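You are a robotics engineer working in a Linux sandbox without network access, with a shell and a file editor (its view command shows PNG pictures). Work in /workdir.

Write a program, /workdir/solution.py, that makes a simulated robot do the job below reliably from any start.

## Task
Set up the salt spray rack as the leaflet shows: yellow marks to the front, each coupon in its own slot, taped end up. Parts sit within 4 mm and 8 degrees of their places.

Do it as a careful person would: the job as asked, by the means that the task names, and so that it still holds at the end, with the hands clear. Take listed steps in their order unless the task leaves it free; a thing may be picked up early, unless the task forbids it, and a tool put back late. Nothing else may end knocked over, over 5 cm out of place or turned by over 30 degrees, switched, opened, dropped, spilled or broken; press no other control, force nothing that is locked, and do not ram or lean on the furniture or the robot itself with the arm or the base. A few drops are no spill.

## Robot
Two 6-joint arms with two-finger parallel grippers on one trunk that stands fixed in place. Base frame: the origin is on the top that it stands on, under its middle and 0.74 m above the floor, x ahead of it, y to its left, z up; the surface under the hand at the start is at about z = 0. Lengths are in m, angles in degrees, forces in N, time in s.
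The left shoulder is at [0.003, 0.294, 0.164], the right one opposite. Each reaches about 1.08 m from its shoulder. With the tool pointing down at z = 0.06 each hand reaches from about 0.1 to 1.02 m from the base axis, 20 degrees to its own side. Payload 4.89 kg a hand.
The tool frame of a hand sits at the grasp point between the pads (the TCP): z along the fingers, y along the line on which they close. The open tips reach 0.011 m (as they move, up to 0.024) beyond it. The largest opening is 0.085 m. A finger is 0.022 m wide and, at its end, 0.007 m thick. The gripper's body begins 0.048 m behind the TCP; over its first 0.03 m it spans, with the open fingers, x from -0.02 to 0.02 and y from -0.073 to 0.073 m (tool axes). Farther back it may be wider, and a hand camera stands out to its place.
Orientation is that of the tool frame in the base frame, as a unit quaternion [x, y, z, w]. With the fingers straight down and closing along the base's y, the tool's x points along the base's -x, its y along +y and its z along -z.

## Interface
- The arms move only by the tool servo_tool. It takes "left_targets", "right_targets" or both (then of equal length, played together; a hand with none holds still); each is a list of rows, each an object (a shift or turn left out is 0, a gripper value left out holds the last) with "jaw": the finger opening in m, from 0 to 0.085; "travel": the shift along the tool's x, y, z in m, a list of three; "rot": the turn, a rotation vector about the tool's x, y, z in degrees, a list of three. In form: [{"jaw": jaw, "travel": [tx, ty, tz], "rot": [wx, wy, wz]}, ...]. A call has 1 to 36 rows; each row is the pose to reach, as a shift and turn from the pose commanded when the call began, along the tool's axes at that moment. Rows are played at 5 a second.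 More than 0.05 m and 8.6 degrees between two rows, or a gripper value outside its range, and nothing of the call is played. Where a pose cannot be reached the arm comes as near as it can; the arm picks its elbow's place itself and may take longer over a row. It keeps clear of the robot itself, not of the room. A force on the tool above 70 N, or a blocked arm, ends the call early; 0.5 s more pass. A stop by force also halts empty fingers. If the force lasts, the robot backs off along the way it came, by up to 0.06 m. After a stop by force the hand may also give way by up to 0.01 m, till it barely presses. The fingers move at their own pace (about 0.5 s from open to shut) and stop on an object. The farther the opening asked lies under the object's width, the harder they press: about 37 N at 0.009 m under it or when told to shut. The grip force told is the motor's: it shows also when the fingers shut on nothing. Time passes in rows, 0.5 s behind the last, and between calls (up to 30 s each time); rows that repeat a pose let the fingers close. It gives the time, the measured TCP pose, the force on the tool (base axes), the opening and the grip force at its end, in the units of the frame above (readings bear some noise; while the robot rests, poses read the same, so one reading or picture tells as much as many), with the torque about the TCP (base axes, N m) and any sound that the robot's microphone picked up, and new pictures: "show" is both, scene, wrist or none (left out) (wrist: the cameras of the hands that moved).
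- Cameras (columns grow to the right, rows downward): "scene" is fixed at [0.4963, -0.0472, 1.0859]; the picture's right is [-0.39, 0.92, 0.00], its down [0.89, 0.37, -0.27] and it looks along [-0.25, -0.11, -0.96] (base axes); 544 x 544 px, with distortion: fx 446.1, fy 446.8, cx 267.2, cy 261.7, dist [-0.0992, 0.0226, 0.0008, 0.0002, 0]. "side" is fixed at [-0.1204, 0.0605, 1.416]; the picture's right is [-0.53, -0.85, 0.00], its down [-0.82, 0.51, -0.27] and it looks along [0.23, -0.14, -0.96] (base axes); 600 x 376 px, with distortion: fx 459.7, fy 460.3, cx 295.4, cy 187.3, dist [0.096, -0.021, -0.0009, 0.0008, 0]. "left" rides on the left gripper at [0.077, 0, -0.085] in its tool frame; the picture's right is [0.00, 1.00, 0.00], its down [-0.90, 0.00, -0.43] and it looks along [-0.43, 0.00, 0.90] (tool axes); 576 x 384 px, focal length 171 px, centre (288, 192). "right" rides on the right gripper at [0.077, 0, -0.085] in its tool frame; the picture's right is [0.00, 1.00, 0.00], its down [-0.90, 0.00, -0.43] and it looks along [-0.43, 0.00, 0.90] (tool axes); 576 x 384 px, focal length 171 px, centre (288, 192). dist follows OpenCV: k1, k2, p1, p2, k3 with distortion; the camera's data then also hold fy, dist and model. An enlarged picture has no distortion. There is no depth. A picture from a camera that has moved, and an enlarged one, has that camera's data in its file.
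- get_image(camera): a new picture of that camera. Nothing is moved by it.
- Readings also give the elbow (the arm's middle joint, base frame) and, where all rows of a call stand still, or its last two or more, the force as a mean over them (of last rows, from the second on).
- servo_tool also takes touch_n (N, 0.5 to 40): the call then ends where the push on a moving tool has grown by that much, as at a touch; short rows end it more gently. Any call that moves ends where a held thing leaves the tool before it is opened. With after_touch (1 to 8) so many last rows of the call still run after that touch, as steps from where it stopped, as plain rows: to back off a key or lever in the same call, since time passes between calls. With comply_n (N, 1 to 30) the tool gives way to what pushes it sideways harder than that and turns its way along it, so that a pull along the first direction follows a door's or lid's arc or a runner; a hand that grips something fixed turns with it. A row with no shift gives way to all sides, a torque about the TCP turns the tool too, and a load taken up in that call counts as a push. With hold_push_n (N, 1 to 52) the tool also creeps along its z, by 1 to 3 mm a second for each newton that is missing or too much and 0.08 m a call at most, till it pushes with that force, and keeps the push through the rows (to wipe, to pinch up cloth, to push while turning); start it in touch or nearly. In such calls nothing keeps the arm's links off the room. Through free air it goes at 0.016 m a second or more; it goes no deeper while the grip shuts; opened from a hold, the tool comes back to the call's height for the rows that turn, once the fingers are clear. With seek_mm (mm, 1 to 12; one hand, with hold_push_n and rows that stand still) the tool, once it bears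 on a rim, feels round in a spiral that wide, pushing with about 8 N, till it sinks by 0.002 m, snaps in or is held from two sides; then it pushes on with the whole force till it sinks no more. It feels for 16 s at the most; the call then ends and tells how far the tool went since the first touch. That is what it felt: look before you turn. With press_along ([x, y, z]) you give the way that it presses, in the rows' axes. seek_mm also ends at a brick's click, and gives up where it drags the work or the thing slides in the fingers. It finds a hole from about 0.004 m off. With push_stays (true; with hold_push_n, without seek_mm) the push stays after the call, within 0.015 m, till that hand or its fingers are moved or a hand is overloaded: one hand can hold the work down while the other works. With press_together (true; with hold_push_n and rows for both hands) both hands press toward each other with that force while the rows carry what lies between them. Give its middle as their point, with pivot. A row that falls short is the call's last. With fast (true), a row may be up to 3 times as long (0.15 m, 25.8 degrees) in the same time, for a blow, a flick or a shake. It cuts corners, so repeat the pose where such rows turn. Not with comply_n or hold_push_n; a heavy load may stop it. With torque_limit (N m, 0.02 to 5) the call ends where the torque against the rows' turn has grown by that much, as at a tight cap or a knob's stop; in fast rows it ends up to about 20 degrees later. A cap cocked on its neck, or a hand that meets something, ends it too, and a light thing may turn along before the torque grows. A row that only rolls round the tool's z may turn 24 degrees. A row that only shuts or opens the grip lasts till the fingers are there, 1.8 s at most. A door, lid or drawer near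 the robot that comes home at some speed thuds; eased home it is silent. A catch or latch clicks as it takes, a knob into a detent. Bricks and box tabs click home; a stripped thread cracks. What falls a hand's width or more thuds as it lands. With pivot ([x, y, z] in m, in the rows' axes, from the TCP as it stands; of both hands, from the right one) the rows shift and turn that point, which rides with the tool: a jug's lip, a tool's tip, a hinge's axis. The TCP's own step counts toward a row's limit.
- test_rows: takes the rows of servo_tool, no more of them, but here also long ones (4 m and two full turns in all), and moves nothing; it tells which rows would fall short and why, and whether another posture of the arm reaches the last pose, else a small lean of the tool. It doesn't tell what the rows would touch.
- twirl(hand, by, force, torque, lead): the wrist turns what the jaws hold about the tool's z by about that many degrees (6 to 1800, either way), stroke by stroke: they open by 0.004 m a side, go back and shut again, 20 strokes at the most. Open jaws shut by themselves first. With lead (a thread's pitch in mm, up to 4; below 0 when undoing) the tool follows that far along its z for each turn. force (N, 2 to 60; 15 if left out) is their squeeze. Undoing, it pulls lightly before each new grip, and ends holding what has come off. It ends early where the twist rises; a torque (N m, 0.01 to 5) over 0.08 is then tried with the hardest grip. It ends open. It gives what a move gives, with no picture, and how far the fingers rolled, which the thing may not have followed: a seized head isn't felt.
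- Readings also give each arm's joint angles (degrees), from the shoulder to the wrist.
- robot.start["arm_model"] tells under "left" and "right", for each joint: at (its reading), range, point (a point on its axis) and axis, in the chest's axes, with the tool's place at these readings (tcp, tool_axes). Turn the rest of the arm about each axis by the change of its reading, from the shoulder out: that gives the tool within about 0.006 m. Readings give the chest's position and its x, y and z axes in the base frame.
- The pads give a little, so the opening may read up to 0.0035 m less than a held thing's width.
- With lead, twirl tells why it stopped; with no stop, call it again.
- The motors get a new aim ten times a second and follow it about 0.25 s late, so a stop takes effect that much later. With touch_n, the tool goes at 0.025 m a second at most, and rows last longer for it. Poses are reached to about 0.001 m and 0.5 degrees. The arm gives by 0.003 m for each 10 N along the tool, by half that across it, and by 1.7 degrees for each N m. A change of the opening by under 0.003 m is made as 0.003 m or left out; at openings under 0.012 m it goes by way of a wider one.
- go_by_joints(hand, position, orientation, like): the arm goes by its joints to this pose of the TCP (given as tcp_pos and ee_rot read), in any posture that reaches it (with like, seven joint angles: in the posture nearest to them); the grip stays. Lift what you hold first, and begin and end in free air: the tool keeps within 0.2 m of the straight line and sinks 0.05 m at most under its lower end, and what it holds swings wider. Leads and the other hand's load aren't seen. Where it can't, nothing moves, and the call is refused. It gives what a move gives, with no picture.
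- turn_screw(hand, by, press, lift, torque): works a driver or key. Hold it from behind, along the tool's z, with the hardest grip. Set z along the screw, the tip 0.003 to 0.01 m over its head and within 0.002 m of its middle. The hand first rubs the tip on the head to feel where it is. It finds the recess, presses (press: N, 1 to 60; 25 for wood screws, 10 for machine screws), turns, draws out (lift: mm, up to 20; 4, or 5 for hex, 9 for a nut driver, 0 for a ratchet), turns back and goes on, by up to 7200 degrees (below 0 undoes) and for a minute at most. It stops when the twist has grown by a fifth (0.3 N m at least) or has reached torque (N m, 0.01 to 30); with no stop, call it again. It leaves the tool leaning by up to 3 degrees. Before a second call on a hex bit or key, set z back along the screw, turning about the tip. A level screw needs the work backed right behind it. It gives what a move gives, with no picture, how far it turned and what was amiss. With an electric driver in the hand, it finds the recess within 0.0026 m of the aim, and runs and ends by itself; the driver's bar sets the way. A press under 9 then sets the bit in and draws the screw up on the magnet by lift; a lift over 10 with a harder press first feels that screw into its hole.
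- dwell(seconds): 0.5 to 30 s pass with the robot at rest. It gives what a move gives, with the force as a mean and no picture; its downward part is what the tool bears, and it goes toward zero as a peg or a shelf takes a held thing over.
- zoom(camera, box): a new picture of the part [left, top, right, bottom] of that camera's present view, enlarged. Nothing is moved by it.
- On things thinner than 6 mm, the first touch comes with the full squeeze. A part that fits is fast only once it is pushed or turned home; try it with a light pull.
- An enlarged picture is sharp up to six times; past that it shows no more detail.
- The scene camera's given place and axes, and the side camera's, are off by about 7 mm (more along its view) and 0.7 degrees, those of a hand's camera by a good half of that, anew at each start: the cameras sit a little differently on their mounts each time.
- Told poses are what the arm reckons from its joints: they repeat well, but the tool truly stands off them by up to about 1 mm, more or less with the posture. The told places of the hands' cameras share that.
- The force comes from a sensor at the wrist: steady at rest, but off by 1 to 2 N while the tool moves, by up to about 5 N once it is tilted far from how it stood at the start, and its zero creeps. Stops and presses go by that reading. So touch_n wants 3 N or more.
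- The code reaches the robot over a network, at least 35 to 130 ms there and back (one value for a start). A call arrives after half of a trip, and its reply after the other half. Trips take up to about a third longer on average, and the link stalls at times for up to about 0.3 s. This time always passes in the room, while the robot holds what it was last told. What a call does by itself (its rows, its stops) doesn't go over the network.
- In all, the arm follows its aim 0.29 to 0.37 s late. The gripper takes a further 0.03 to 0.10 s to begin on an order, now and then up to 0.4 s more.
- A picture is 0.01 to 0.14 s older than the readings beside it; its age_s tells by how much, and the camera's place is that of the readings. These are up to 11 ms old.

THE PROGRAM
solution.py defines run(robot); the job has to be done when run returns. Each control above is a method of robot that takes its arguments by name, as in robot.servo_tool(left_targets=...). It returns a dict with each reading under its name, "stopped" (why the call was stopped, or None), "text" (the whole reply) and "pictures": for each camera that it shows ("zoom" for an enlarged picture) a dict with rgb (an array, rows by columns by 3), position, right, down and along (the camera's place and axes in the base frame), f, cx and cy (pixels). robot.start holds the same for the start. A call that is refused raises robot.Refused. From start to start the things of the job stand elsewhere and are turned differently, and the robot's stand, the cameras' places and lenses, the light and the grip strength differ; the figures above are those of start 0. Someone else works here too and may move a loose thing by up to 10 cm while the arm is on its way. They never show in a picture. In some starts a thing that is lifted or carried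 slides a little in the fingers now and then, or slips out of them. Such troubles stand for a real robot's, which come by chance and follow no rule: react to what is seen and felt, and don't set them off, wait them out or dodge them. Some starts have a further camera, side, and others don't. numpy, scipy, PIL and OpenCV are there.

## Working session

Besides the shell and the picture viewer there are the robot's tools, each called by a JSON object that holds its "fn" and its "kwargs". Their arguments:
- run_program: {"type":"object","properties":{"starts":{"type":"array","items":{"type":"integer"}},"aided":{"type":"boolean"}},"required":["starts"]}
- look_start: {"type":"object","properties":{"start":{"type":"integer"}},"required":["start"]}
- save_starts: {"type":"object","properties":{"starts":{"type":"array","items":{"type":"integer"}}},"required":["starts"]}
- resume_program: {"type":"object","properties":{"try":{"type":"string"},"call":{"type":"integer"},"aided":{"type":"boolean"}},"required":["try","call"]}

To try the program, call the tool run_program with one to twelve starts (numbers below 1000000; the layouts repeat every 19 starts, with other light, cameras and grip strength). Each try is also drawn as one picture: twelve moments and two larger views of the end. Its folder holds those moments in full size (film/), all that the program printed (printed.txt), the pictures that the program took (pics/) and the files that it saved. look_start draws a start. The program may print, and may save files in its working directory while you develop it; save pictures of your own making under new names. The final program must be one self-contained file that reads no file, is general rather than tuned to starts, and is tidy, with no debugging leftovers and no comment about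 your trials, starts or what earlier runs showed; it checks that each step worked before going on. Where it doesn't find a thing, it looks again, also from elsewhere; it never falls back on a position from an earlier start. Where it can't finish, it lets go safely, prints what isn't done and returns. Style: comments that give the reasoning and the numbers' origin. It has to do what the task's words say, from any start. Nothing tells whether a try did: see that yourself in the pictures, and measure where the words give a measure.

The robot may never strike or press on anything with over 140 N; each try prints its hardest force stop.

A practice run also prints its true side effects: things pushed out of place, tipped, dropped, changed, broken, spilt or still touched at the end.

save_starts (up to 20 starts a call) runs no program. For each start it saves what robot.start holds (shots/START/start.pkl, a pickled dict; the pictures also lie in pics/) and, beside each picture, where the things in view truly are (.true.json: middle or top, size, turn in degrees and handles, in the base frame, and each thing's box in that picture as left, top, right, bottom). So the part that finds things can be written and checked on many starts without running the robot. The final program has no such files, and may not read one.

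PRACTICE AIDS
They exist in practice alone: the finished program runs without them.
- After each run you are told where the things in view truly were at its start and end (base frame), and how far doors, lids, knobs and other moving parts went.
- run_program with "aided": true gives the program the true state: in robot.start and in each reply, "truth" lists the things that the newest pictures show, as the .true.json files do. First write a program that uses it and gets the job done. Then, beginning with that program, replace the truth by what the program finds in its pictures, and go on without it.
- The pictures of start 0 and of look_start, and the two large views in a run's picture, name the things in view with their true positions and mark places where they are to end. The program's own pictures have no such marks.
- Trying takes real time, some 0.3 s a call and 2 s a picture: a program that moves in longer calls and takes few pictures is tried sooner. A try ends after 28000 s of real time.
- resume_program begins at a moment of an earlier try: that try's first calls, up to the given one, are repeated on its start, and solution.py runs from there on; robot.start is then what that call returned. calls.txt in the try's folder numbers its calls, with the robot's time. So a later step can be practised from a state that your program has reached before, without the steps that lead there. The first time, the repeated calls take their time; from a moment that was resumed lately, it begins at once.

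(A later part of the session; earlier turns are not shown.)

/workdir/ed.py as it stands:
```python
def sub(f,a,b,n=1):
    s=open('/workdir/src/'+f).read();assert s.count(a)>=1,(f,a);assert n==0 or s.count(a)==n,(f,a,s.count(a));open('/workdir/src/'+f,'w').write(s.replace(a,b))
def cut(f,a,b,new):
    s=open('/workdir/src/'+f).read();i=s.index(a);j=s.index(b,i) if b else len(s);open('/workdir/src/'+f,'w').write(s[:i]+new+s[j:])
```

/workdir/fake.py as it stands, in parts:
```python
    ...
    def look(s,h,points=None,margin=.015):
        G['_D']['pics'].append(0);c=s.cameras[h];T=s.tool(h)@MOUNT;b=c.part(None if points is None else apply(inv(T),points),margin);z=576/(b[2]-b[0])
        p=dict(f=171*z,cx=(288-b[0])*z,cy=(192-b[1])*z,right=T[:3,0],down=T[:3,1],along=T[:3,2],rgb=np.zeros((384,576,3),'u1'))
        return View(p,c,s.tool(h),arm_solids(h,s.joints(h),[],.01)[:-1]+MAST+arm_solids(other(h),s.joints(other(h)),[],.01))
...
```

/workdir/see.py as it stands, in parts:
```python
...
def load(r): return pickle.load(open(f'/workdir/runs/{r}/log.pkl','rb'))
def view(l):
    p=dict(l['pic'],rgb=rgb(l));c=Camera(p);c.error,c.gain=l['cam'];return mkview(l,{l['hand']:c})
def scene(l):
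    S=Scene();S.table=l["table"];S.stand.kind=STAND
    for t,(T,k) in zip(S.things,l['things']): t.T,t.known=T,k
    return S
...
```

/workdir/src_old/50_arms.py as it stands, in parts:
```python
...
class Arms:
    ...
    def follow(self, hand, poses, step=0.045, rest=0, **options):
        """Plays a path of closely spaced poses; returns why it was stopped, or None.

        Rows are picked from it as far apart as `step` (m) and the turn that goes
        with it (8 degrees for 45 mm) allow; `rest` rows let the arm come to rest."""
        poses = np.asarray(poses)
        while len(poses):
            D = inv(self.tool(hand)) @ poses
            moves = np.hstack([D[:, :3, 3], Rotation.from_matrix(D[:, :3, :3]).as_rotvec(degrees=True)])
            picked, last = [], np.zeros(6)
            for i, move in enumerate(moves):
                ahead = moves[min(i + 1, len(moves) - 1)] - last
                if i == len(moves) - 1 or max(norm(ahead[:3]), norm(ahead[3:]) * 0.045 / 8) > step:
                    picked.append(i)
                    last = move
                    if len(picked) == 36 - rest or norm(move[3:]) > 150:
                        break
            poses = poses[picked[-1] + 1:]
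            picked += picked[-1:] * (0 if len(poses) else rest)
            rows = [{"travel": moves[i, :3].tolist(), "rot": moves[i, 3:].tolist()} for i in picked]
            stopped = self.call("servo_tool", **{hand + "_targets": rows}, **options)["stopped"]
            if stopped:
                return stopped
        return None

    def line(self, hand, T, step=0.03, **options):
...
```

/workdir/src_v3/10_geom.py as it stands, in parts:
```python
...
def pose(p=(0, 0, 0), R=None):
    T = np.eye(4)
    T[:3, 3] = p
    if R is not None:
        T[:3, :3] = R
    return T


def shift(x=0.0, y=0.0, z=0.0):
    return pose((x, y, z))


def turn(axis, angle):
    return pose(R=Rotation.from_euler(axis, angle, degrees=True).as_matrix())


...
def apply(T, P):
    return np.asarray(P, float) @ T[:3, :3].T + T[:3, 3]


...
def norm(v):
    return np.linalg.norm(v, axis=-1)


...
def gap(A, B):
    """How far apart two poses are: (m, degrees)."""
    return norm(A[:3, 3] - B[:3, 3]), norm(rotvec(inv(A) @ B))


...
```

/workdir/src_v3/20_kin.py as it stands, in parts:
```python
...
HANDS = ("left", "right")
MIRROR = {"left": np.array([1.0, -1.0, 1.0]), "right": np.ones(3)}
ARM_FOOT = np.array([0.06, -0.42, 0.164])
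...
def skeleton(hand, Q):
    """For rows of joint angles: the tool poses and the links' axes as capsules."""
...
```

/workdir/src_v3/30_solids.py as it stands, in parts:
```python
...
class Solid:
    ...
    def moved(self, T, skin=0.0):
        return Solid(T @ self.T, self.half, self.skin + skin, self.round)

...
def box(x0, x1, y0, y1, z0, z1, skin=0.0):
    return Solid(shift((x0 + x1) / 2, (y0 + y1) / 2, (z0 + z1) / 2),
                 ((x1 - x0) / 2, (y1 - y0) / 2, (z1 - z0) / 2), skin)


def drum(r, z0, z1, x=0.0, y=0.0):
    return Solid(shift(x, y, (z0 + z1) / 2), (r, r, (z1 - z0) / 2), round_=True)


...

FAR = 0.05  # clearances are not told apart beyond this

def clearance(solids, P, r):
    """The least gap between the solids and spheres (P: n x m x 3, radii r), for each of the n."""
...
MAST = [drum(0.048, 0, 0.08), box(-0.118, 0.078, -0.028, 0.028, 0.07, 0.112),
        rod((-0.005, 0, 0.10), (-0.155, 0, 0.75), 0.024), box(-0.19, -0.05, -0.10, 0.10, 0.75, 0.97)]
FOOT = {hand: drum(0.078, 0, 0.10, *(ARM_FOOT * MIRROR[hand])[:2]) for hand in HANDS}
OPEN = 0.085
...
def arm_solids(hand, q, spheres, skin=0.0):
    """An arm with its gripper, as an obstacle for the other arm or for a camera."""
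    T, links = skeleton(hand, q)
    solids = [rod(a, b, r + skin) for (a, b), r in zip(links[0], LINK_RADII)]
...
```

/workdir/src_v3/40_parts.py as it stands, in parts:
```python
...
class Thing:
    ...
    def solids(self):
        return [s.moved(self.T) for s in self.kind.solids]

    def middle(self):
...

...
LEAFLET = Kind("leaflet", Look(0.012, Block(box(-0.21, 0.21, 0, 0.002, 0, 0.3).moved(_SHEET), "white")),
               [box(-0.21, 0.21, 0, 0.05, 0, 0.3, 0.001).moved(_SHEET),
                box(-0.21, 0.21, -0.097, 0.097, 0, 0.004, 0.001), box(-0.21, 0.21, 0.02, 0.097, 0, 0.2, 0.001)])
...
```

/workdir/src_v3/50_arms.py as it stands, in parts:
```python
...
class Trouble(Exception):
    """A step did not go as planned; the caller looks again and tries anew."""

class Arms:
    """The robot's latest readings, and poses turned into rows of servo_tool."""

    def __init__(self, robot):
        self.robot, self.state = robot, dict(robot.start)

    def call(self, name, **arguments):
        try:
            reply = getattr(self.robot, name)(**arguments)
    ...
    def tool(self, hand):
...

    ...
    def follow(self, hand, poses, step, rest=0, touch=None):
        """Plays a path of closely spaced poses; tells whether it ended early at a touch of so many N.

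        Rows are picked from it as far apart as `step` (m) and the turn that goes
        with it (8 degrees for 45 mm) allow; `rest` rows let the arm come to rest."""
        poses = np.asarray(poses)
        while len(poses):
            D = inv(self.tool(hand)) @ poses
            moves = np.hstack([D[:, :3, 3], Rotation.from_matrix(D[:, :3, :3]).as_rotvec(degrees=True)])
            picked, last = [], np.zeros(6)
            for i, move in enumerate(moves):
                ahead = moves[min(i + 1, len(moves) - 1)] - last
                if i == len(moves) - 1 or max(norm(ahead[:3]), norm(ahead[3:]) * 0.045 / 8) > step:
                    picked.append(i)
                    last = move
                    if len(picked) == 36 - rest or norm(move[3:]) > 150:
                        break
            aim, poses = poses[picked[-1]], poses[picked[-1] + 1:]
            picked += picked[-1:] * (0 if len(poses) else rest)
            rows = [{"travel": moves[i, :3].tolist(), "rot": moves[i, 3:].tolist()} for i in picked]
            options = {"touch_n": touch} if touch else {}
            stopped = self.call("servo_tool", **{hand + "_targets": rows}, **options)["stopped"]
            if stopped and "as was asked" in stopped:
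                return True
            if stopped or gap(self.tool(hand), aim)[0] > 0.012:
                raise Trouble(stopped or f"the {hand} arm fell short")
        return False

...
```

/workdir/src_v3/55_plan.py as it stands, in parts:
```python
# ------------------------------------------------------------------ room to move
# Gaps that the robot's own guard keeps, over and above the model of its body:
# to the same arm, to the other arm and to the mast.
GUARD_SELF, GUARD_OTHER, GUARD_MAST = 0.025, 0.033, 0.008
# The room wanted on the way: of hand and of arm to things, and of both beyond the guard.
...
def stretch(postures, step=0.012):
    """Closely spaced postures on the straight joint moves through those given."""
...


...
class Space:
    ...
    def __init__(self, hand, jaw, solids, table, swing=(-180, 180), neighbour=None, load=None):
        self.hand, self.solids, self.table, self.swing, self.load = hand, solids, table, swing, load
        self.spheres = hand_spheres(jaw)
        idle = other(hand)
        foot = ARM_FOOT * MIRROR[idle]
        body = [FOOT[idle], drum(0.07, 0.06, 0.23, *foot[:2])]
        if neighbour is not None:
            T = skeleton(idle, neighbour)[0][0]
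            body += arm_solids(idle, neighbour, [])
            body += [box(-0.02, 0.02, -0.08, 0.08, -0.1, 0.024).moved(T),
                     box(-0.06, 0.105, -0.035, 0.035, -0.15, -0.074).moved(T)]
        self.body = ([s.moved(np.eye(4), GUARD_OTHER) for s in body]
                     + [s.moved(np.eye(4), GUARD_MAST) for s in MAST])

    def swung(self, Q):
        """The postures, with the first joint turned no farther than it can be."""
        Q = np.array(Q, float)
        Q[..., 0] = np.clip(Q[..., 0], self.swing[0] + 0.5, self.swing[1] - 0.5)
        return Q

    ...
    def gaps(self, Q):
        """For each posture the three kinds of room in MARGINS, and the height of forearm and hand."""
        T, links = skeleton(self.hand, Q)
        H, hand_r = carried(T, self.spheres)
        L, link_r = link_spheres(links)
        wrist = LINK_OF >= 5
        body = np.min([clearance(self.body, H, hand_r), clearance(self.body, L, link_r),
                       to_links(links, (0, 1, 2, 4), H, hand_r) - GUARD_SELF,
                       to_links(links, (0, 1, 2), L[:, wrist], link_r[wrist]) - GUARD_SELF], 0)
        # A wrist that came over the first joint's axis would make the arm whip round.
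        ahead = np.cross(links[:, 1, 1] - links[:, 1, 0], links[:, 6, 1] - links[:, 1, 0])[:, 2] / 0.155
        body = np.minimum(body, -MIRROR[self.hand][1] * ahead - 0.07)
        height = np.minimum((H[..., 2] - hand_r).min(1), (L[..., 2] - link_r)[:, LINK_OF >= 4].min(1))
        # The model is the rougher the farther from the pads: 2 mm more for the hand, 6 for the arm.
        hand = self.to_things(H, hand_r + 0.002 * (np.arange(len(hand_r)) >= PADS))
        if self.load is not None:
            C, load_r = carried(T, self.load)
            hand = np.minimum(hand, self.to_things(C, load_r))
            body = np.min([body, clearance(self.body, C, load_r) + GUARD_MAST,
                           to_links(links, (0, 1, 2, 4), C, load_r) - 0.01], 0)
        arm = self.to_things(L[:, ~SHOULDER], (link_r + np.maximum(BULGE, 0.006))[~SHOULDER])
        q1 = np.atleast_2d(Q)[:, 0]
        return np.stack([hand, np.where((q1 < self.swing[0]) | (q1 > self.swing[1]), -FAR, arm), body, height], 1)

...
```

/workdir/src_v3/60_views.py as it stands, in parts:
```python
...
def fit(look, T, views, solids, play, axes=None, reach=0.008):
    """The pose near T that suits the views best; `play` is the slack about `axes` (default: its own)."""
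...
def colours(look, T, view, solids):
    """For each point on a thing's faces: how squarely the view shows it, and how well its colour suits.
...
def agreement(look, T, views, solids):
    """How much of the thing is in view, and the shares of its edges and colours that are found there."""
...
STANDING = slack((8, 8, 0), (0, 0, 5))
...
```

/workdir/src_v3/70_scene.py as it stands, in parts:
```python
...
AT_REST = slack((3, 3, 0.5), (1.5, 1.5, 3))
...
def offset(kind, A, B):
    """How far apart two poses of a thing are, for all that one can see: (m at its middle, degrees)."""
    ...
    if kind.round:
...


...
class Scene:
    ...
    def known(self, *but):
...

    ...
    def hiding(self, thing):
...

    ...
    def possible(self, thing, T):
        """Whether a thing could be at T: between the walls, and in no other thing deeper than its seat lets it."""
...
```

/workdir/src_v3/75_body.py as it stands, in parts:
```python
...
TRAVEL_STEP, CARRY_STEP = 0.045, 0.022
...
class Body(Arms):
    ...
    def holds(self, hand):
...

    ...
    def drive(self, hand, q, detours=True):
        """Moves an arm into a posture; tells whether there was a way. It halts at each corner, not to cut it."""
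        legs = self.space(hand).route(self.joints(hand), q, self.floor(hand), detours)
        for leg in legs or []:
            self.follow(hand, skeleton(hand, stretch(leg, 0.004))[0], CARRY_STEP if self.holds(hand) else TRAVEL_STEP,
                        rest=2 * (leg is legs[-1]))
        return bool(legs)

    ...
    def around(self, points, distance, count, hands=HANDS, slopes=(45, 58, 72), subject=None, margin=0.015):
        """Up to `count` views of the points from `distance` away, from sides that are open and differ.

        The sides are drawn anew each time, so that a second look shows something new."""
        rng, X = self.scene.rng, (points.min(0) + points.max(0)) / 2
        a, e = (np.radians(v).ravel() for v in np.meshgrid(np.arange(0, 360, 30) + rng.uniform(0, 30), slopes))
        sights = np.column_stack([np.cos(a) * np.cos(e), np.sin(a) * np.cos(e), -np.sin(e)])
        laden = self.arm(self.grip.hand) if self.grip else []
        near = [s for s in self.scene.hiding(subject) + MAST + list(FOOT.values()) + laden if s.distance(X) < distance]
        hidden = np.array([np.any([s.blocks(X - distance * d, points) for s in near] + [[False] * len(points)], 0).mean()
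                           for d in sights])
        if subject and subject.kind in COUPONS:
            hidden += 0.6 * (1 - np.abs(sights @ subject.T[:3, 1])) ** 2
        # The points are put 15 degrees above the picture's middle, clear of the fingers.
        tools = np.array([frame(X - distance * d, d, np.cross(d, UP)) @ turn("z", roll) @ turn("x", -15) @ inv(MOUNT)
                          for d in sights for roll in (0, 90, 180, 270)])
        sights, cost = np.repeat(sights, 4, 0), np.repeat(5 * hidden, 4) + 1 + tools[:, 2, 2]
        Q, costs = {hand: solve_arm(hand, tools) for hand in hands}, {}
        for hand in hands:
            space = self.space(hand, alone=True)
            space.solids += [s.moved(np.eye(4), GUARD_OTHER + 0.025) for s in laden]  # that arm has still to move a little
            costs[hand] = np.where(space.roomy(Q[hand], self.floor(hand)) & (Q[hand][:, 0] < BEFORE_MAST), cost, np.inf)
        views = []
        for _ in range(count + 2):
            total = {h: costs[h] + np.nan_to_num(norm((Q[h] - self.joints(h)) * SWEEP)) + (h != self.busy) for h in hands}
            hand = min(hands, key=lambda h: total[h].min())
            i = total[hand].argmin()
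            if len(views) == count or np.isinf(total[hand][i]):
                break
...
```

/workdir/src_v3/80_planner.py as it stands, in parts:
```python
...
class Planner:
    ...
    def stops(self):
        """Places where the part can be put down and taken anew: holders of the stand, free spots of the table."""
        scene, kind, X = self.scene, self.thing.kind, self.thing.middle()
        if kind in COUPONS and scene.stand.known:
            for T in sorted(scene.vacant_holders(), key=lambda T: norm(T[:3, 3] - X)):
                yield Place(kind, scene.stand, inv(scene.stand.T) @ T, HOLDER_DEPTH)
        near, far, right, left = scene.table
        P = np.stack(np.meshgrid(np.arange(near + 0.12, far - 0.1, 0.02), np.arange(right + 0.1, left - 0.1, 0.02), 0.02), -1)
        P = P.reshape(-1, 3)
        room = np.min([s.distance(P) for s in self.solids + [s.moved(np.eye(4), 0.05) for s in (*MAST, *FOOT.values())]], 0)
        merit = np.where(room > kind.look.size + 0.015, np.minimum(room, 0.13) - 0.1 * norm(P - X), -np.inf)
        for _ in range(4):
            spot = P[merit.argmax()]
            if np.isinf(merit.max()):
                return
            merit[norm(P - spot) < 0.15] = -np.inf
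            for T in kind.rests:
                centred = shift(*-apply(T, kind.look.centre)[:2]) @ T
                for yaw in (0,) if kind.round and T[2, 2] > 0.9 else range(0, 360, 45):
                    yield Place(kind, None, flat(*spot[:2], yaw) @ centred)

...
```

```bash
cd /workdir && cat src/90_job.py
```

```text
# ------------------------------------------------------------------ the job
# Forces (N) that count as a touch: well over the sensor's drift, and too little to harm a part.
TOUCH, SNAG = 7, 15
# Told to shut this far under a part's width, the jaws press with their full force.
SQUEEZE = 0.012
# Where a part that has met the rim of its seat is tried next (m, across its axis).
NUDGES = 0.0013 * np.array([(0, 0), (0, 0), (1, 0), (-1, 0), (0, 1), (0, -1), (1, 1), (-1, -1), (1, -1), (-1, 1)])


def leaflet_steps(base):
    """What the leaflet shows, step by step; left and right are as seen from the base's yellow front.

    Combs go in with their yellow marks to the front. Their slots lean back by 20 degrees,
    and a coupon tips 3 degrees farther in its slot."""
    pockets = [Place(COMB, base, shift(x, 0, PLATE_Z), 0.007) for x in (-POCKET_X, POCKET_X)]
    sockets = [Place(COLLECTOR, base, shift(x, 0, PLATE_Z), 0.016) for x in (-SOCKET_X, SOCKET_X)]
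    rows = [[Place(kind, pocket, shift(0, y - 0.0036, 0.006) @ turn("x", -20), 0.021,
                   shift(0, y - 0.004, 0.0055) @ turn("x", -23)) for kind, pocket in zip(COUPONS[i:], pockets)]
            for i, y in ((0, 0.03), (2, 0), (4, -0.03))]
    return [pockets, *rows, sockets, [Place(FUNNEL, socket, shift(z=0.048), 0.027) for socket in sockets]]


def square(X, reach):
    return X[0] - reach, X[0] + reach, X[1] - reach, X[1] + reach


class Job(Body):
    def __init__(self, robot):
        super().__init__(robot)
        self.steps = leaflet_steps(self.scene.base)
        self.places = [place for step in self.steps for place in step]
        self.failed, self.missed = Counter(), Counter()

    # -------------------------------------------------------------- knowing where things are
    def survey(self):
        """Finds the table and what stands on it, and with that how the two cameras truly sit."""
        scene = self.scene
        for hand in HANDS:
            self.line(hand, shift(z=max(0.4 - self.tool(hand)[2, 3], 0)) @ self.tool(hand), rest=2)
        views = [self.look(hand) for hand in HANDS]
        for times in (2, 3):
            scene.table = table_extent(views)
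            views = self.sweep(times, views)
            scene.table = table_extent(views)
            scene.take_stock(views)
            self.may_swing = True
        for thing in (scene.leaflet, scene.base, scene.stand):
            if not thing.known:
                raise Trouble(f"the {thing.name} is not in view")
        close = [view for hand in HANDS[::-1] for thing in (scene.base, scene.stand)
                 for view in self.around(thing.points(), 0.32, 2, [hand], subject=thing, margin=0.05)]
        calibrate(scene.known(), views + close, scene.hiding)
        scene.tell_ends(scene.base, close)
        scene.sort_coupons(close)

    def vouch(self):
        """A part that others still sit in is there, however little of it shows."""
        for place in self.places:
            if place.filled() and place.under() in self.scene.parts:
                place.under().known = True

    def review(self, views, X):
        self.scene.review(views, X)
        self.vouch()

    def hints(self, thing):
        """Poses that a lost thing is likely to be in: where it was, or in a seat made for it."""
        hints = [thing.T] if thing.T is not None else []
        hints += [p.rest() for p in self.places if p.kind is thing.kind and p.ready() and not p.filled()]
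        return hints + (self.scene.vacant_holders() if thing.kind in COUPONS and self.scene.stand.known else [])

    def search(self, thing):
        """Looks for a lost thing round where it was, then all over the table; tells whether it was found."""
        scene, was, wrong = self.scene, thing.T, []

        def found(views, area):
            for _ in range(3):
                if not scene.find(thing, views, area, self.hints(thing), True, not_at=wrong):
                    break
                wrong.append(thing.middle())
                if self.inspect(thing):
                    return True
                thing.T = was
            return False

        if was is not None:
            X = thing.middle()
            views = self.around(patch(X, 0.13), 0.34, 3, slopes=(55, 68, 80))
            self.review(views, X)
            if found(views, square(X, 0.22)):
                return True
        return found(self.sweep(), scene.table)

    def inspect(self, thing):
        """Settles from close by how a thing lies that has been seen roughly; tells whether it is there."""
        scene, X = self.scene, thing.middle()
        views = self.around(thing.points(), 0.17 + 1.2 * thing.look.size, 3, subject=thing, margin=0.035)
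        if not views:  # it is checked when the hand comes for it
            return True
        self.review(views, X)
        thing.known = False
        if scene.find(thing, views, square(X, 0.04), self.hints(thing), True):
            scene.tell_ends(thing, views)
            thing.known = scene.refit(thing, views, ANYHOW)
        self.judge(thing, views)
        return thing.known

    def judge(self, thing, views):
        """Notes which of its places a part that has just been measured is in; tells whether it is in one."""
        for place in self.places:
            if place.part is thing:
                place.part = None
        for place in self.places:
            if place.kind is thing.kind and thing.known and place.ready() and within(thing.kind, thing.T, place.rest(), 0.015, 15):
                self.scene.refit(place.under(), views, None)
                # Stricter than the task's 4 mm and 8 degrees: a comb with an end on the rim is 3.5 mm high and 4 degrees off.
                D = thing.middle() - apply(place.rest(), thing.look.centre)
                if D[2] < 0.0025 and within(thing.kind, thing.T, place.rest(), 0.004, 3.5 if thing.kind is COMB else 6):
                    place.part = thing
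                    self.scene.put(thing, place.rest())
                    return True
        return False

    def refit_base(self, views):
        """Measures the base anew, and takes the parts in it along; tells whether it is there."""
        base = self.scene.base
        base.known = self.scene.refit(base, views)
        for place in self.places:
            if place.filled() and place.ready():
                self.scene.put(place.part, place.rest())
        return base.known

    def see_load(self, place=None, witnessed=False):
        """Measures how the held part sits now; returns its hand's view, which also shows the place.

        If `witnessed`, the other hand looks on. Its view is laid on the holder, so that it tells how the two stand to each other."""
        grip = self.grip
        hand, thing = grip.hand, grip.thing
        if self.jaw(hand) < grip.width - SQUEEZE / 2:
            self.lose()
            raise Trouble(f"the {thing.name} has slipped out")
        points = np.vstack([thing.points(), patch(place.goal()[:3, 3], 0.04)]) if place else thing.points()
        views = [self.look(hand, points, 0.02)]
        if witnessed:
            views.append(self.look(other(hand), points, 0.04))
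            masked = copy(views[1])
            masked.robot = masked.robot + thing.solids()
            self.scene.anchor(masked, place.under())
            views[1].told = masked.told
        T = self.scene.refit_held(thing, self.tool(hand), views)
        if T is None:
            raise Trouble(f"the {thing.name} is not seen between the fingers")
        thing.T, grip.T = T, inv(T) @ self.tool(hand)
        grip.plain = self.scene.exposed(thing, T, views)
        views[0].robot += thing.solids()
        return views[0]

    def post_witness(self):
        """Brings the free hand to where it sees the held part from the side; tells whether there is such a place."""
        thing, hands = self.grip.thing, [other(self.grip.hand)]
        return any(self.around(thing.points(), distance, 1, hands, (25, 38, 52), thing) for distance in (0.3, 0.42, 0.55))

    # -------------------------------------------------------------- moving a part
    def stand_off(self, hand, T, jaw):
        """The pose straight behind T that has the tips clear of loose things, as far as there is room."""
        poses = np.array([T @ shift(z=-d) for d in np.arange(0, 0.101, 0.01)])
        room = Space(hand, jaw, self.scene.obstacles(), self.scene.table).room(np.stack([poses[:1].repeat(len(poses), 0), poses], 1))
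        for i in range(1, len(poses)):
            if room[i] < min(room[0] - 0.002, 0.001) or room[i] < -0.5:
                return poses[i - 1]
            if i * 0.01 >= LIFT and apply(poses[i], (0, 0, tip_reach(jaw)))[2] > OVER_LOOSE:
                break
        return poses[i]

    def withdraw(self, hand):
        T = self.stand_off(hand, self.tool(hand), self.jaw(hand))
        self.park(other(hand), self.parks(hand, [T]))
        self.line(hand, T, 0.015, rest=2)

    def pick(self, move):
        """Takes a part up; tells False, with nothing touched, if it does not lie quite as planned for."""
        scene, thing, hand, grasp = self.scene, move.thing, move.hand, move.grasp
        jaw, planned = min(grasp.width + PLAY, OPEN), thing.T
        hover = self.stand_off(hand, move.pick, jaw)
        self.set_jaw(hand, jaw)
        if not self.travel(hand, hover, [move.pick, move.put, self.stand_off(hand, move.put, jaw)]):
            raise Trouble(f"there is no way to the {thing.name}")
        known = scene.known()
        self.review([self.look(hand)], thing.middle())
        views = [self.look(hand, thing.points())]
        thing.known = scene.refit(thing, views)
        if thing.known:
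            scene.tell_ends(thing, views)
        if scene.known() != known or not within(thing.kind, thing.T, planned, 0.004, 5):
            return False

        def aim():
            return min(thing.T @ thing.kind.alike @ grasp.T, key=lambda T: gap(T, move.pick)[1])

        self.settle(hand, aim() @ inv(move.pick) @ hover)
        if self.line(hand, aim(), 0.005, touch=TOUCH):
            thing.known = False
            raise Trouble(f"the fingers met something on their way to the {thing.name}")
        self.settle(hand, aim())
        thing.known = scene.refit(thing, views + [self.look(hand, thing.points())], AT_REST)
        if not thing.known:
            raise Trouble(f"the {thing.name} is not between the fingers")
        if grasp.skim and self.line(hand, shift(z=-0.007) @ self.tool(hand), 0.001, touch=TOUCH):
            # The tips swing forward as they shut; they are to end just on the surface.
            advance = (tip_reach(grasp.width) - tip_reach(jaw)) * -self.tool(hand)[2, 2]
            self.line(hand, shift(z=0.8 * advance) @ self.tool(hand))
        self.set_jaw(hand, grasp.width - SQUEEZE)
        # The jaws centre the part between them.
        T = inv(thing.T) @ self.tool(hand)
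        self.grip, thing.known = Grip(hand, thing, grasp.width, T @ shift(y=(inv(T) @ inv(thing.T) @ aim())[1, 3])), False
        if abs(self.jaw(hand) - grasp.width) > 0.005:
            self.lose()
            raise Trouble(f"the jaws did not shut on the {thing.name} as they should")
        if self.line(hand, pose(LIFT * way_out(thing.T)) @ self.tool(hand), 0.005, rest=2, touch=SNAG):
            raise Trouble(f"the {thing.name} is caught on something")
        self.see_load()
        return True

    def put(self, place):
        """Takes the held part to a place, lets it in and sees how it has come to rest."""
        scene, grip = self.scene, self.grip
        hand, thing = grip.hand, grip.thing
        tools, Q, cost = Planner(self, thing, self.failed).ways(hand, grip, place.goal())
        if not len(tools):
            raise Trouble(f"the {thing.name} does not fit in as it is held")
        chosen = tools[np.argmin(cost + 0.5 * norm((Q - self.joints(hand)) * SWEEP))]
        spin = inv(place.goal()) @ chosen @ inv(grip.T)

        def at(height, nudge=(0, 0)):
            return pose(height * way_out(place.goal())) @ place.goal() @ shift(*nudge) @ spin @ grip.T

        def height():
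            return (thing.T[:3, 3] - place.goal()[:3, 3]) @ way_out(place.goal())

        def check_holder():
            if place.holder:
                place.under().known = scene.refit(place.under(), views[-2:], None)
                self.vouch()
            if not place.ready():
                raise Trouble(f"the {place.under().name} is not where it was")

        if not self.travel(hand, at(LIFT), [chosen]):
            raise Trouble(f"there is no way to carry the {thing.name}")
        views = [self.see_load(place), self.look(hand)]
        views[1].robot += thing.solids()
        self.review(views[1:], place.goal()[:3, 3])
        if place in self.places and not self.refit_base(views) or not place.ready():
            raise Trouble("the rack is not as it was")
        check_holder()
        witnessed = False
        for i, nudge in enumerate(NUDGES):
            if place.holder and not witnessed and (i == 1 or i == 0 and not grip.plain):
                witnessed = self.post_witness()
                self.see_load(place, witnessed)
            self.settle(hand, at(place.depth + 0.008))
            views.append(self.see_load(place, witnessed))
            check_holder()
            self.settle(hand, at(place.depth + 0.004, nudge))
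            # The arm gives by 2 mm before the touch is felt, and the part may have slid up a little.
            touched = self.line(hand, at(-0.007, nudge), 0.002, touch=TOUCH)
            if not touched or height() > 0.0025:
                self.see_load(place, witnessed)
            if touched and height() < 0.0025:
                break
            self.line(hand, pose((place.depth + 0.008 - height()) * way_out(place.goal())) @ self.tool(hand), 0.008)
        else:
            if place.holder:
                place.under().known = False
            raise Trouble(f"the {thing.name} does not go in")
        self.grip = None
        scene.put(thing, place.rest())
        self.set_jaw(hand, grip.width + PLAY)
        self.withdraw(hand)
        views = [self.look(hand, thing.points(), 0.03)]
        seen = scene.refit(thing, views, ANYHOW)
        scene.tell_ends(thing, views)
        if not (seen and self.judge(thing, views)):
            self.inspect(thing)

    def put_aside(self):
        """Puts the held part down at the first stop that suits the grip."""
        self.see_load()
        planner = Planner(self, self.grip.thing, self.failed)
        for stop in planner.stops():
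            if planner.vacant(stop) and len(planner.ways(self.grip.hand, self.grip, stop.goal())[0]):
                return self.put(stop)
        raise Trouble("there is nowhere to put it")

    def recover(self):
        """Frees the hand after trouble. A part that cannot be put aside is lowered till it touches."""
        hand = self.busy
        if self.grip:
            with suppress(Trouble):
                self.put_aside()
        if self.grip:
            with suppress(Trouble):
                self.line(hand, shift(z=0.015 - self.tool(hand)[2, 3]) @ self.tool(hand), 0.005, touch=TOUCH)
            self.lose()
        self.withdraw(hand)
        self.call("dwell", seconds=2)  # what has fallen comes to rest

    # -------------------------------------------------------------- the steps
    def waiting(self, places):
        """The loose parts that could go into these places now, each with those that are for its kind."""
        pairs = [(thing, [p for p in places if p.kind is thing.kind and p.ready() and not p.filled()])
                 for thing in self.scene.known(*(p.part for p in self.places))]
        return [(thing, own) for thing, own in pairs if own]

    def rescue(self, move):
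        """A part in the rack may bar a shoulder. If the move would so cut another part off, the move that gets it nearer."""
        now, then = self.swings(), self.swings(move)
        if all(then[hand][0] <= now[hand][0] + 2 and then[hand][1] >= now[hand][1] - 2 for hand in HANDS):
            return None
        for thing, own in self.waiting(self.places):
            later = Planner(self, thing, self.failed, then)
            if thing is not move.thing and not (later.direct(thing.T, own) or later.detour(own)):
                first = Planner(self, thing, self.failed).detour(own, later)
                if first:
                    return first
        return None

    def advance(self, places):
        """Makes the easiest move that brings a part to one of the places, or nearer to it."""
        jobs = [(Planner(self, thing, self.failed), own) for thing, own in self.waiting(places)]
        move = (cheapest(planner.direct(planner.thing.T, own) for planner, own in jobs)
                or cheapest(planner.detour(own) for planner, own in jobs))
        if not move:
            # It may have been misjudged, or be missing: all that this step needs is looked for anew.
            self.missed.clear()
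            for planner, _ in jobs:
                planner.thing.known = False
            raise Trouble(f"there is no {places[0].kind.name} that can be taken")
        move = self.rescue(move) or move
        tried = (move.thing, move.hand), (move.thing, move.hand, move.grasp)
        self.failed.update(tried)
        if self.pick(move):
            self.put(move.place)
        else:
            self.failed.subtract(dict.fromkeys(tried, 0.8))

    def check(self):
        """Looks the finished rack over from all sides; a part that is in doubt counts as lost."""
        scene = self.scene
        views = self.around(np.vstack([p.part.points() for p in self.places]), 0.36, 4, subject=scene.base)
        self.refit_base(views)
        for thing in scene.parts:
            score, T, _ = scene.match(thing, thing.T, views, ANYHOW)
            thing.known = score >= LIKELY and within(thing.kind, T, thing.T, 0.004, 7)
        self.vouch()
        return all(place.filled() for place in self.places)

    def work(self):
        """Does one more piece of the job; tells whether all of it is done."""
        if self.scene.stand.kind is FULL_STAND:
            self.survey()
        for thing in self.scene.things:
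            if not thing.known and self.missed[thing] < 2 and not self.search(thing):
                self.missed[thing] += 1
        for step in self.steps:
            places = [place for place in step if not place.filled()]
            if places:
                self.advance(places)
                return False
        return self.check()

    def run(self):
        done, shaken, most, patience = False, False, 0, PATIENCE
        while not done and patience:
            try:
                if shaken:
                    shaken = False
                    self.recover()
                done = self.work()
            except Trouble as trouble:
                print(f"Trouble: {trouble}.")
                shaken = True
            filled = sum(place.filled() for place in self.places)
            most, patience = max(most, filled), PATIENCE if filled > most else patience - 1
        if self.scene.table is not None:
            with suppress(Trouble):
                if shaken:
                    self.recover()
                self.park(self.busy, self.parks(other(self.busy), [self.tool(other(self.busy))]))
        missing = [place.kind.name for place in self.places if not place.filled()]
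        print(f"Not in place: {', '.join(missing)}." if missing else "The rack is set up.")


PATIENCE = 14  # tries without one more part in its place, before the job is given up


def run(robot):
    Job(robot).run()
```

```bash
cd /workdir && cat see.py && cat ed.py && cat an.sh lg.sh && ls runs | tail -20 && cat hb3.py
```

```text
# see.py run id id ...: draws logged views with the things as the program had them at the next view
from vd import *
def load(r): return pickle.load(open(f'/workdir/runs/{r}/log.pkl','rb'))
def view(l):
    p=dict(l['pic'],rgb=rgb(l));c=Camera(p);c.error,c.gain=l['cam'];return mkview(l,{l['hand']:c})
def scene(l):
    S=Scene();S.table=l["table"];S.stand.kind=STAND
    for t,(T,k) in zip(S.things,l['things']): t.T,t.known=T,k
    return S
if __name__=='__main__':
    L=load(sys.argv[1]);ims=[]
    for a in sys.argv[2:]:
        i=int(a.rstrip('r'));v=view(L[i]);S=scene(L[i])
        im=draw(v,[] if a.endswith('r') else [(t.look,t.T) for t in S.things if t.T is not None],S.hiding(None));cv2.putText(im,a,(5,20),0,.7,(255,255,255),2);ims.append(im)
    mont(ims,'v/a.png',min(3,len(ims)))
def sub(f,a,b,n=1):
    s=open('/workdir/src/'+f).read();assert s.count(a)>=1,(f,a);assert n==0 or s.count(a)==n,(f,a,s.count(a));open('/workdir/src/'+f,'w').write(s.replace(a,b))
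def cut(f,a,b,new):
    s=open('/workdir/src/'+f).read();i=s.index(a);j=s.index(b,i) if b else len(s);open('/workdir/src/'+f,'w').write(s[:i]+new+s[j:])
#!/bin/bash
# an.sh RUN...: the unusual lines of logs
for r in "$@"; do echo "== $r"; grep -E "TROUBLE|STOP|HEARD|GONE|SLID|NOT |FAILED|REPLAN|DETOUR|ASIDE|TOUCH|NO ROUTE|search |witness|judge False|END|Error|insert (False|True short by (1[0-9]|[2-9][0-9]))" runs/$r/log.txt | sed 's/\[[0-9]*, [0-9]*, [0-9]*, [0-9]*, [0-9]*[0-9, ]*\]/[..]/; s/  */ /g' | cut -c1-${W:-125}; done
#!/bin/bash
# lg.sh run from to: the log without routine lines
grep -v "refit -> .* ok" runs/$1/log.txt | sed 's/\[[0-9]*, [0-9]*, [0-9]*, [0-9]*, [0-9]*[0-9, ]*\]/[..]/' | awk -v a=${2:-0} -v b=${3:-99999} '$1+0>=a && $1+0<=b && $1 ~ /^[0-9]/' | cut -c1-${W:-150}
016_start2
016_start6
016_start9
017_start14
017_start16
017_start17
017_start2
017_start6
017_start9
018_start1
018_start10
018_start11
018_start13
018_start15
018_start18
018_start3
018_start4
018_start5
018_start7
018_start9
from see import *
C=pickle.load(open('hb.pkl','rb'))
def go(c):
    r,i,k,T,g,a,l=c;v=view(l);S=scene(l);t=S.things[k];tool=l['T'];rng=np.random.default_rng(i)
    axes=frame(tool[:3,3],tool[:3,1],-UP);out=[];t0=time.time()
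    for D in (np.eye(4),shift(-rng.uniform(3,22)/1e3),turn('z',rng.choice([-1,1])*rng.uniform(6,25))):
        t.T=axes@D@inv(axes)@T;F=S.refit_held(t,tool,[v])
        if F is None: out.append((99,99));continue
        foot=norm(F[:3,3]-T[:3,3])*1e3;out.append((foot,offset(t.kind,F,T)[1]))
    cls=t.name if k<10 else 'face' if g.endswith('w4') else 'edge<15' if a<15 else 'edge'
    return cls,np.array(out),r,i,time.time()-t0
from multiprocessing import Pool
with Pool(2) as p: R=p.map(go,[c for j,c in enumerate(C) if j%(2 if c[2]>=10 and c[5]<20 else 5)==0],1)
for cls in sorted({r[0] for r in R}):
    A=np.array([r[1] for r in R if r[0]==cls]);print(cls,len(A),f'{np.mean([r[4] for r in R if r[0]==cls]):.1f}s')
    for j,n in enumerate(('same','slid','swung')): print('  ',n,'foot',np.percentile(A[:,j,0],[50,80,95,100]).round(1),'deg',np.percentile(A[:,j,1],[50,80,95,100]).round(1))
print([(r[0],r[2][4:],r[3],r[1][:2,0].round(0).tolist()) for r in R if r[1][:2,0].max()>4][:14])
```

```bash
cd /workdir && cat vd.py && python3 - <<'E'
from ed import *
sub('55_plan.py','''# Gaps that the robot's own guard keeps, over and above the model of its body:
# to the same arm, to the other arm and to the mast.
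GUARD_SELF, GUARD_OTHER, GUARD_MAST = 0.025, 0.033, 0.008''','''# Gaps that the robot's own guard keeps, over and above the model of its body:
# to the same arm, to the other arm, to the arms' feet and to the mast.
GUARD_SELF, GUARD_OTHER, GUARD_FOOT, GUARD_MAST = 0.025, 0.05, 0.033, 0.008''')
cut('55_plan.py','''        foot = ARM_FOOT * MIRROR[idle]''','''    def swung''','''        arm = []
        if neighbour is not None:
            T = skeleton(idle, neighbour)[0][0]
            arm = [*arm_solids(idle, neighbour, [])[1:], box(-0.02, 0.02, -0.08, 0.08, -0.1, 0.024).moved(T),
                   box(-0.06, 0.105, -0.035, 0.035, -0.15, -0.074).moved(T)]
        self.body = grown(arm, GUARD_OTHER) + grown(FEET[idle], GUARD_FOOT) + grown(MAST, GUARD_MAST)
        self.foot = grown(FEET[hand][:1], GUARD_FOOT)

''')
sub('55_plan.py','''body = np.min([clearance(self.body, H, hand_r), clearance''','''body = np.min([clearance(self.body + self.foot, H, hand_r), clearance''')
sub('30_solids.py','''FOOT = {hand: drum(0.078, 0, 0.10, *(ARM_FOOT * MIRROR[hand])[:2]) for hand in HANDS}''',
'''FEET = {hand: [drum(*size, *(ARM_FOOT * MIRROR[hand])[:2]) for size in ((0.078, 0, 0.10), (0.07, 0.06, 0.23))]
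        for hand in HANDS}
FIXED = MAST + FEET["left"] + FEET["right"]''')
sub('30_solids.py','''FAR = 0.05  #''','''def grown(solids, skin):
    return [s.moved(np.eye(4), skin) for s in solids]


FAR = 0.05  #''')
sub('75_body.py','''MAST + list(FOOT.values()) + laden''','''FIXED + laden''')
sub('75_body.py','''[s.moved(np.eye(4), GUARD_OTHER + 0.025) for s in laden]''','''grown(laden, GUARD_OTHER + 0.01)''')
sub('80_planner.py','''[s.moved(np.eye(4), 0.05) for s in (*MAST, *FOOT.values())]''','''grown(FIXED, 0.05)''')
sub('50_arms.py','''class Arms:''','''class Short(Trouble):
    """The robot's own guard has held an arm back."""


class Arms:''')
sub('50_arms.py','''            if stopped or gap(self.tool(hand), aim)[0] > 0.012:
                raise Trouble(stopped or f"the {hand} arm fell short")''','''            if stopped:
                raise Trouble(stopped)
            if gap(self.tool(hand), aim)[0] > 0.012:
                raise Short(f"the {hand} arm fell short")''')
sub('75_body.py','''        for leg in legs or []:
            self.follow(hand, skeleton(hand, stretch(leg, 0.004))[0], CARRY_STEP if self.holds(hand) else TRAVEL_STEP,
                        rest=2 * (leg is legs[-1]))
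        return bool(legs)''','''        step = CARRY_STEP if self.holds(hand) else TRAVEL_STEP
        try:
            for leg in legs or []:
                self.follow(hand, skeleton(hand, stretch(leg, 0.004))[0], step, rest=2 * (leg is legs[-1]))
        except Short:
            return False
        return bool(legs)''')
E
grep -n "FOOT\b" src/*.py fake.py | grep -v ARM_FOOT; grep -n "fell short" runs/018*/log.txt | head; grep -n "stopped" fake.py | head
```

```text
# vision development helpers
from dev import *
import time,sys,os
for f in sorted(glob.glob('/workdir/src/*.py')): exec(compile(open(f).read(),f,'exec'))
KINDS={k.name:k for k in (LEAFLET,BASE,STAND,REST,COMB,FUNNEL,COLLECTOR,*COUPONS)};LOOKS={n:k.look for n,k in KINDS.items()};COLOURS=[k.name for k in COUPONS]
RUNS=['006_start%d'%i for i in (0,1,4,5,6,7,10,11,13,15,18,22)]+['005_start12','005_start3']
def kname(n):
    for k in COLOURS:
        if n.startswith(k+' '): return k
    return [k for k in ('stand','comb','collector','rest','funnel','base','leaflet') if k in n][0]
def tpose(t):
    k=kname(t['name']);c=t['centre']
    if t['tilt']>2: return None
    return flat(c[0],c[1],t['yaw'],t['foot_top_z'][0])
def mkview(l,cams):
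    h=l['hand'];sp=hand_spheres(l['w'])
    rob=[Solid(l['T']@shift(*s[:3]),(0,0,0),s[3],True) for s in sp[:-3]]+arm_solids(h,l['q'][h],[],.01)[:7]+arm_solids(other(h),l['q'][other(h)],hand_spheres(OPEN),.01)+MAST
    v=View(dict(l['pic'],rgb=rgb(l)),cams[h],l['T'],rob);v.l=l;return v
def draw(v,items,solids=(),gain=1.25):
    im=np.clip(v.rgb*gain,0,255).astype('u1').copy()
    for look,T in items:
        e=Edges(v,look,T,list(solids),.001)
        if len(e.X):
            ok=np.max(e.merit*np.exp(-.5*(e.offset/1.3)**2),1)/e.full
            for u,o in zip(v.project(e.X),ok): cv2.circle(im,tuple((u*16).round().astype(int)),14,(0,255,0) if o>.4 else (255,0,255),-1,cv2.LINE_AA,4)
    return im
def whitebal(L,cams):
    for h in HANDS:
        px=np.vstack([rgb(l)[::4,::4].reshape(-1,3) for l in L if l['hand']==h and l['tag'].startswith('survey')]).astype(float)
        c=colour(px);m=(c[:,0]<-.4)&(c[:,1]>.1)&(c[:,2]>4.1)
        cams[h].gain=TABLE_RGB/np.median(px[m],0)
class Th:
    def __init__(s,name,T): s.name=name;s.look=LOOKS[name];s.T=T
    def solids(s): return [x.moved(s.T) for x in s.look.solids]
def err(c): return np.r_[c.error[:3,3]*1e3,rotvec(c.error)].round(2)
def world0(L):
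    W=[]
    for l in L:
        if not l['tag'].startswith('survey'): break
        for t in l['truth']:
            T=tpose(t);k=kname(t['name'])
            if T is not None and not any(w.name==k and norm(w.T[:3,3]-T[:3,3])<.01 for w in W): W.append(Th(k,T))
    return W
def hider(W): return lambda t:[s for w in W if w is not t and norm(w.T[:2,3]-t.T[:2,3])<.3+w.look.size for s in w.solids()]
def calibrated(r):
    L=loadlog(r);c=pickle.load(open(f'runs/{r}/cal.pkl','rb'));cams={h:Camera() for h in HANDS}
    for h in HANDS: cams[h].error,cams[h].gain=c['cams'][h]
    return L,cams,c
src/55_plan.py:6:GUARD_SELF, GUARD_OTHER, GUARD_FOOT, GUARD_MAST = 0.025, 0.05, 0.033, 0.008
src/55_plan.py:45:        self.body = grown(arm, GUARD_OTHER) + grown(FEET[idle], GUARD_FOOT) + grown(MAST, GUARD_MAST)
src/55_plan.py:46:        self.foot = grown(FEET[hand][:1], GUARD_FOOT)
fake.py:66:                if min(x.distance(P).min() for x in s.scene.obstacles(t)+MAST+list(FOOT.values()))>.001 and P[:,0].max()<s.scene.table[1] and P[:,0].min()>s.scene.table[0]: s.scene.put(t,T);G['_say']('SCRAMBLED',t.name,T.round(2).tolist());break
runs/018_start5/log.txt:15: 141.3   TROUBLE the right arm fell short
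runs/018_start9/log.txt:16: 154.7   TROUBLE the right arm fell short
runs/018_start9/log.txt:136: 791.3   TROUBLE the left arm fell short
runs/018_start9/log.txt:162: 807.6   TROUBLE the left arm fell short
23:            return dict(s.st,stopped=None)
24:        def dwell(s,**k): return dict(s.st,stopped=None)
```

```bash
cd /workdir && sed -i 's/MAST+list(FOOT.values())/FIXED/' fake.py && export OMP_NUM_THREADS=1 && cat > rb.py <<'E'
# review benchmark: features of things in place and of things thought to be where they are not
from see import *
def go(r):
    L=load(r);out=[];rng=np.random.default_rng(1)
    idx=[i for i,l in enumerate(L) if i>25 and l['pic']['f']<200 and 'jpg' in l['pic']]
    for i in idx:
        l=L[i];v=view(l);S=scene(l);X=l['T'][:3,3]
        held=[t for t in S.things if t.T is not None and not t.known and norm(t.middle()-X)<.07]
        for t in held: v.robot+=t.solids()
        for t in S.known():
            if norm(t.middle()[:2]-X[:2])>.2+t.look.size: continue
            c=l['truth'].get(t.name)
            if not c or min(norm(np.array(x['centre'])-t.middle()) for x in c)>(.03 if t.kind is LEAFLET else .012): continue
            if t in S.parts and rng.random()<.6: continue
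            T0=t.T
            for wrong in (0,1):
                if wrong:
                    for _ in range(30):
                        a=rng.uniform(0,6.3);d=rng.uniform(.04,.1);m=t.middle()
                        T=shift(m[0]+d*np.cos(a),m[1]+d*np.sin(a))@turn('z',rng.normal()*10)@shift(-m[0],-m[1])@T0
                        if S.possible(t,T): break
                    else: continue
                else: T=T0
                hid=S.hiding(t);f=[]
                for reach in (.002,.008):
                    play,axes=(AT_REST,pose(apply(T,t.look.centre))) if t in S.parts else (STANDING,pose(apply(T,t.look.centre)))
                    F=fit(t.look,T,[v],hid,play,axes,reach)
                    f+=[*agreement(t.look,F,[v],hid),colours(t.look,F,v,hid)[0].sum(),*offset(t.kind,F,T)]
                out.append((r,i,t.name,wrong,f))
    return out
from multiprocessing import Pool
rs=[os.path.basename(p) for p in sorted(glob.glob('runs/018_*')+glob.glob('runs/017_*'))]
with Pool(2) as p: R=sum(p.map(go,rs,1),[])
pickle.dump(R,open('rb.pkl','wb'));print(len(R))
E
time python3 rb.py
```

```text
3548
real	1m58.398s
user	3m44.800s
sys	0m0.269s
```

```bash
cd /workdir && cat > rb2.py <<'E'
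import pickle,numpy as np
R=pickle.load(open('rb.pkl','rb'))
cls=lambda n:n if n in('leaflet','base','stand','rest','comb','funnel','collector') else 'coupon'
def old(f,n): return f[6]<50 or (f[7]*f[8]>=.13 and f[10]<.008 and f[11]<10)
def new(k,thr,thr2=.13):
    def g(f,n):
        s=lambda o:f[o+1]*(f[o+2]*max(f[o+3],1)+.7*k)/(f[o+3]+k)
        return f[0]<50 or (s(0)>=thr and s(6)<1.5*s(0)) or (s(6)>=thr2 and f[10]<.008 and f[11]<10)
    return g
for c in ('leaflet','base','stand','rest','comb','funnel','collector','coupon'):
    a=[r for r in R if cls(r[2])==c and not r[3] and r[4][0]>=50];b=[r for r in R if cls(r[2])==c and r[3] and r[4][0]>=50]
    if not a: continue
    A=np.array([r[4] for r in a]);B=np.array([r[4] for r in b])
    print(c,len(a),len(b),'edges',np.percentile(A[:,1],[0,2,10,50]).round(2),np.percentile(B[:,1],[50,90,98]).round(2),'col',np.percentile(A[:,2],[0,2,10,50]).round(2),np.percentile(B[:,2],[50,90,98]).round(2))
    for name,g in (('old',old),('n.13',new(4,.13)),('n.09',new(4,.09)),('n.07',new(4,.07))):
        print('    ',name,'false gone',sum(not g(r[4],c) for r in a),'missed',sum(g(r[4],c) for r in b),end=' |')
    print()
print([(r[0],r[1],r[2],np.round(r[4],2).tolist()) for r in R if not r[3] and not new(4,.09)(r[4],0)][:12])
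E
python3 rb2.py
```

```text
leaflet 4 5 edges [0.79 0.79 0.79 0.82] [0.08 0.32 0.38] col [0.   0.05 0.25 0.85] [0.68 0.85 0.93]
     old false gone 1 missed 1 |     n.13 false gone 0 missed 2 |     n.09 false gone 0 missed 2 |     n.07 false gone 0 missed 2 |
base 320 298 edges [0.32 0.36 0.43 0.56] [0.07 0.14 0.2 ] col [0.41 0.54 0.62 0.77] [0.34 0.53 0.74]
     old false gone 1 missed 16 |     n.13 false gone 0 missed 15 |     n.09 false gone 0 missed 22 |     n.07 false gone 0 missed 26 |
stand 182 177 edges [0.35 0.39 0.46 0.59] [0.09 0.16 0.28] col [0.45 0.51 0.64 0.79] [0.39 0.61 0.78]
     old false gone 0 missed 14 |     n.13 false gone 0 missed 14 |     n.09 false gone 0 missed 19 |     n.07 false gone 0 missed 32 |
rest 71 60 edges [0.35 0.45 0.5  0.59] [0.05 0.19 0.35] col [0.3  0.39 0.45 0.64] [0.1  0.42 0.49]
     old false gone 1 missed 4 |     n.13 false gone 1 missed 2 |     n.09 false gone 0 missed 3 |     n.07 false gone 0 missed 7 |
comb 191 189 edges [0.33 0.4  0.44 0.58] [0.11 0.17 0.25] col [0.4  0.48 0.55 0.82] [0.36 0.66 0.77]
     old false gone 0 missed 18 |     n.13 false gone 0 missed 19 |     n.09 false gone 0 missed 33 |     n.07 false gone 0 missed 50 |
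funnel 39 42 edges [0.51 0.57 0.6  0.73] [0.05 0.11 0.15] col [0.44 0.53 0.63 0.84] [0.02 0.17 0.31]
     old false gone 0 missed 1 |     n.13 false gone 0 missed 0 |     n.09 false gone 0 missed 0 |     n.07 false gone 0 missed 0 |
collector 46 35 edges [0.45 0.46 0.5  0.61] [0.07 0.11 0.19] col [0.72 0.74 0.79 0.87] [0.04 0.32 0.41]
     old false gone 0 missed 2 |     n.13 false gone 0 missed 1 |     n.09 false gone 0 missed 1 |     n.07 false gone 0 missed 1 |
coupon 320 275 edges [0.42 0.46 0.54 0.7 ] [0.09 0.19 0.28] col [0.55 0.65 0.75 0.88] [0.15 0.69 0.9 ]
     old false gone 0 missed 43 |     n.13 false gone 0 missed 31 |     n.09 false gone 0 missed 36 |     n.07 false gone 0 missed 54 |
[]
```

```bash
cd /workdir && cat > rb3.py <<'E'
import pickle,numpy as np
R=pickle.load(open('rb.pkl','rb'))
cls=lambda n:n if n in('leaflet','base','stand','rest','comb','funnel','collector') else 'coupon'
def new(e,thr2):
    return lambda f: f[0]<50 or f[1]>e or (f[7]*f[8]>=thr2 and f[10]<.008 and f[11]<10)
for e,t in ((.28,.13),(.28,.2),(.25,.2),(.25,.25),(.22,.25),(.28,.3)):
    g=new(e,t);s=''
    for c in ('leaflet','base','stand','rest','comb','funnel','collector','coupon'):
        a=[r for r in R if cls(r[2])==c and not r[3] and r[4][0]>=50];b=[r for r in R if cls(r[2])==c and r[3] and r[4][0]>=50]
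        s+=f" {c} {sum(not g(r[4]) for r in a)}/{sum(g(r[4]) for r in b)}"
    print(e,t,s)
E
python3 rb3.py; python3 - <<'E'
from see import *
L=load('018_start7')
for i in (0,1,5,10,20,60,100,119,121,150): 
    l=L[i];print(i,l['hand'],l['cam'][1].round(3),np.median(rgb(l).reshape(-1,3),0),l['T'][:3,3].round(2))
E
```

```text
0.28 0.13  leaflet 0/2 base 0/14 stand 0/13 rest 0/4 comb 0/18 funnel 0/0 collector 0/1 coupon 0/31
0.28 0.2  leaflet 0/2 base 0/6 stand 0/6 rest 0/4 comb 0/5 funnel 0/0 collector 0/1 coupon 0/16
0.25 0.2  leaflet 0/2 base 0/6 stand 0/7 rest 0/4 comb 0/6 funnel 0/0 collector 0/1 coupon 0/20
0.25 0.25  leaflet 0/1 base 0/5 stand 0/6 rest 0/4 comb 0/5 funnel 0/0 collector 0/1 coupon 0/16
0.22 0.25  leaflet 0/1 base 0/7 stand 0/7 rest 0/5 comb 0/9 funnel 0/1 collector 0/1 coupon 0/21
0.28 0.3  leaflet 0/1 base 0/4 stand 0/4 rest 0/4 comb 0/3 funnel 0/0 collector 0/1 coupon 0/9
0 left [1.156 1.13  1.167] [ 76. 113. 128.] [0.56 0.04 0.4 ]
1 right [0.8   0.917 1.   ] [108. 131. 123.] [ 0.54 -0.55  0.4 ]
5 left [1.061 1.08  1.122] [ 61. 112. 140.] [0.55 0.11 0.44]
10 left [1.061 1.066 1.111] [ 81. 121. 149.] [0.25 0.06 0.46]
20 right [0.825 0.984 1.061] [ 97. 126. 123.] [ 0.03 -0.53  0.48]
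60 right [0.825 0.984 1.061] [ 58. 114. 117.] [ 0.23 -0.1   0.13]
100 left [1.061 1.066 1.111] [ 59. 102. 116.] [ 0.4  -0.03  0.13]
119 right [0.825 0.984 1.061] [ 55. 114. 130.] [ 0.3  -0.55  0.12]
121 right [0.825 0.984 1.061] [ 62. 126. 165.] [ 0.36 -0.46  0.26]
150 right [0.897 0.976 1.054] [ 64. 133. 173.] [ 0.25 -0.05  0.35]
```

```bash
cd /workdir && python3 see.py 018_start7 119r 121r 122r 123r 10r 60r
```

```text
(no output)
```

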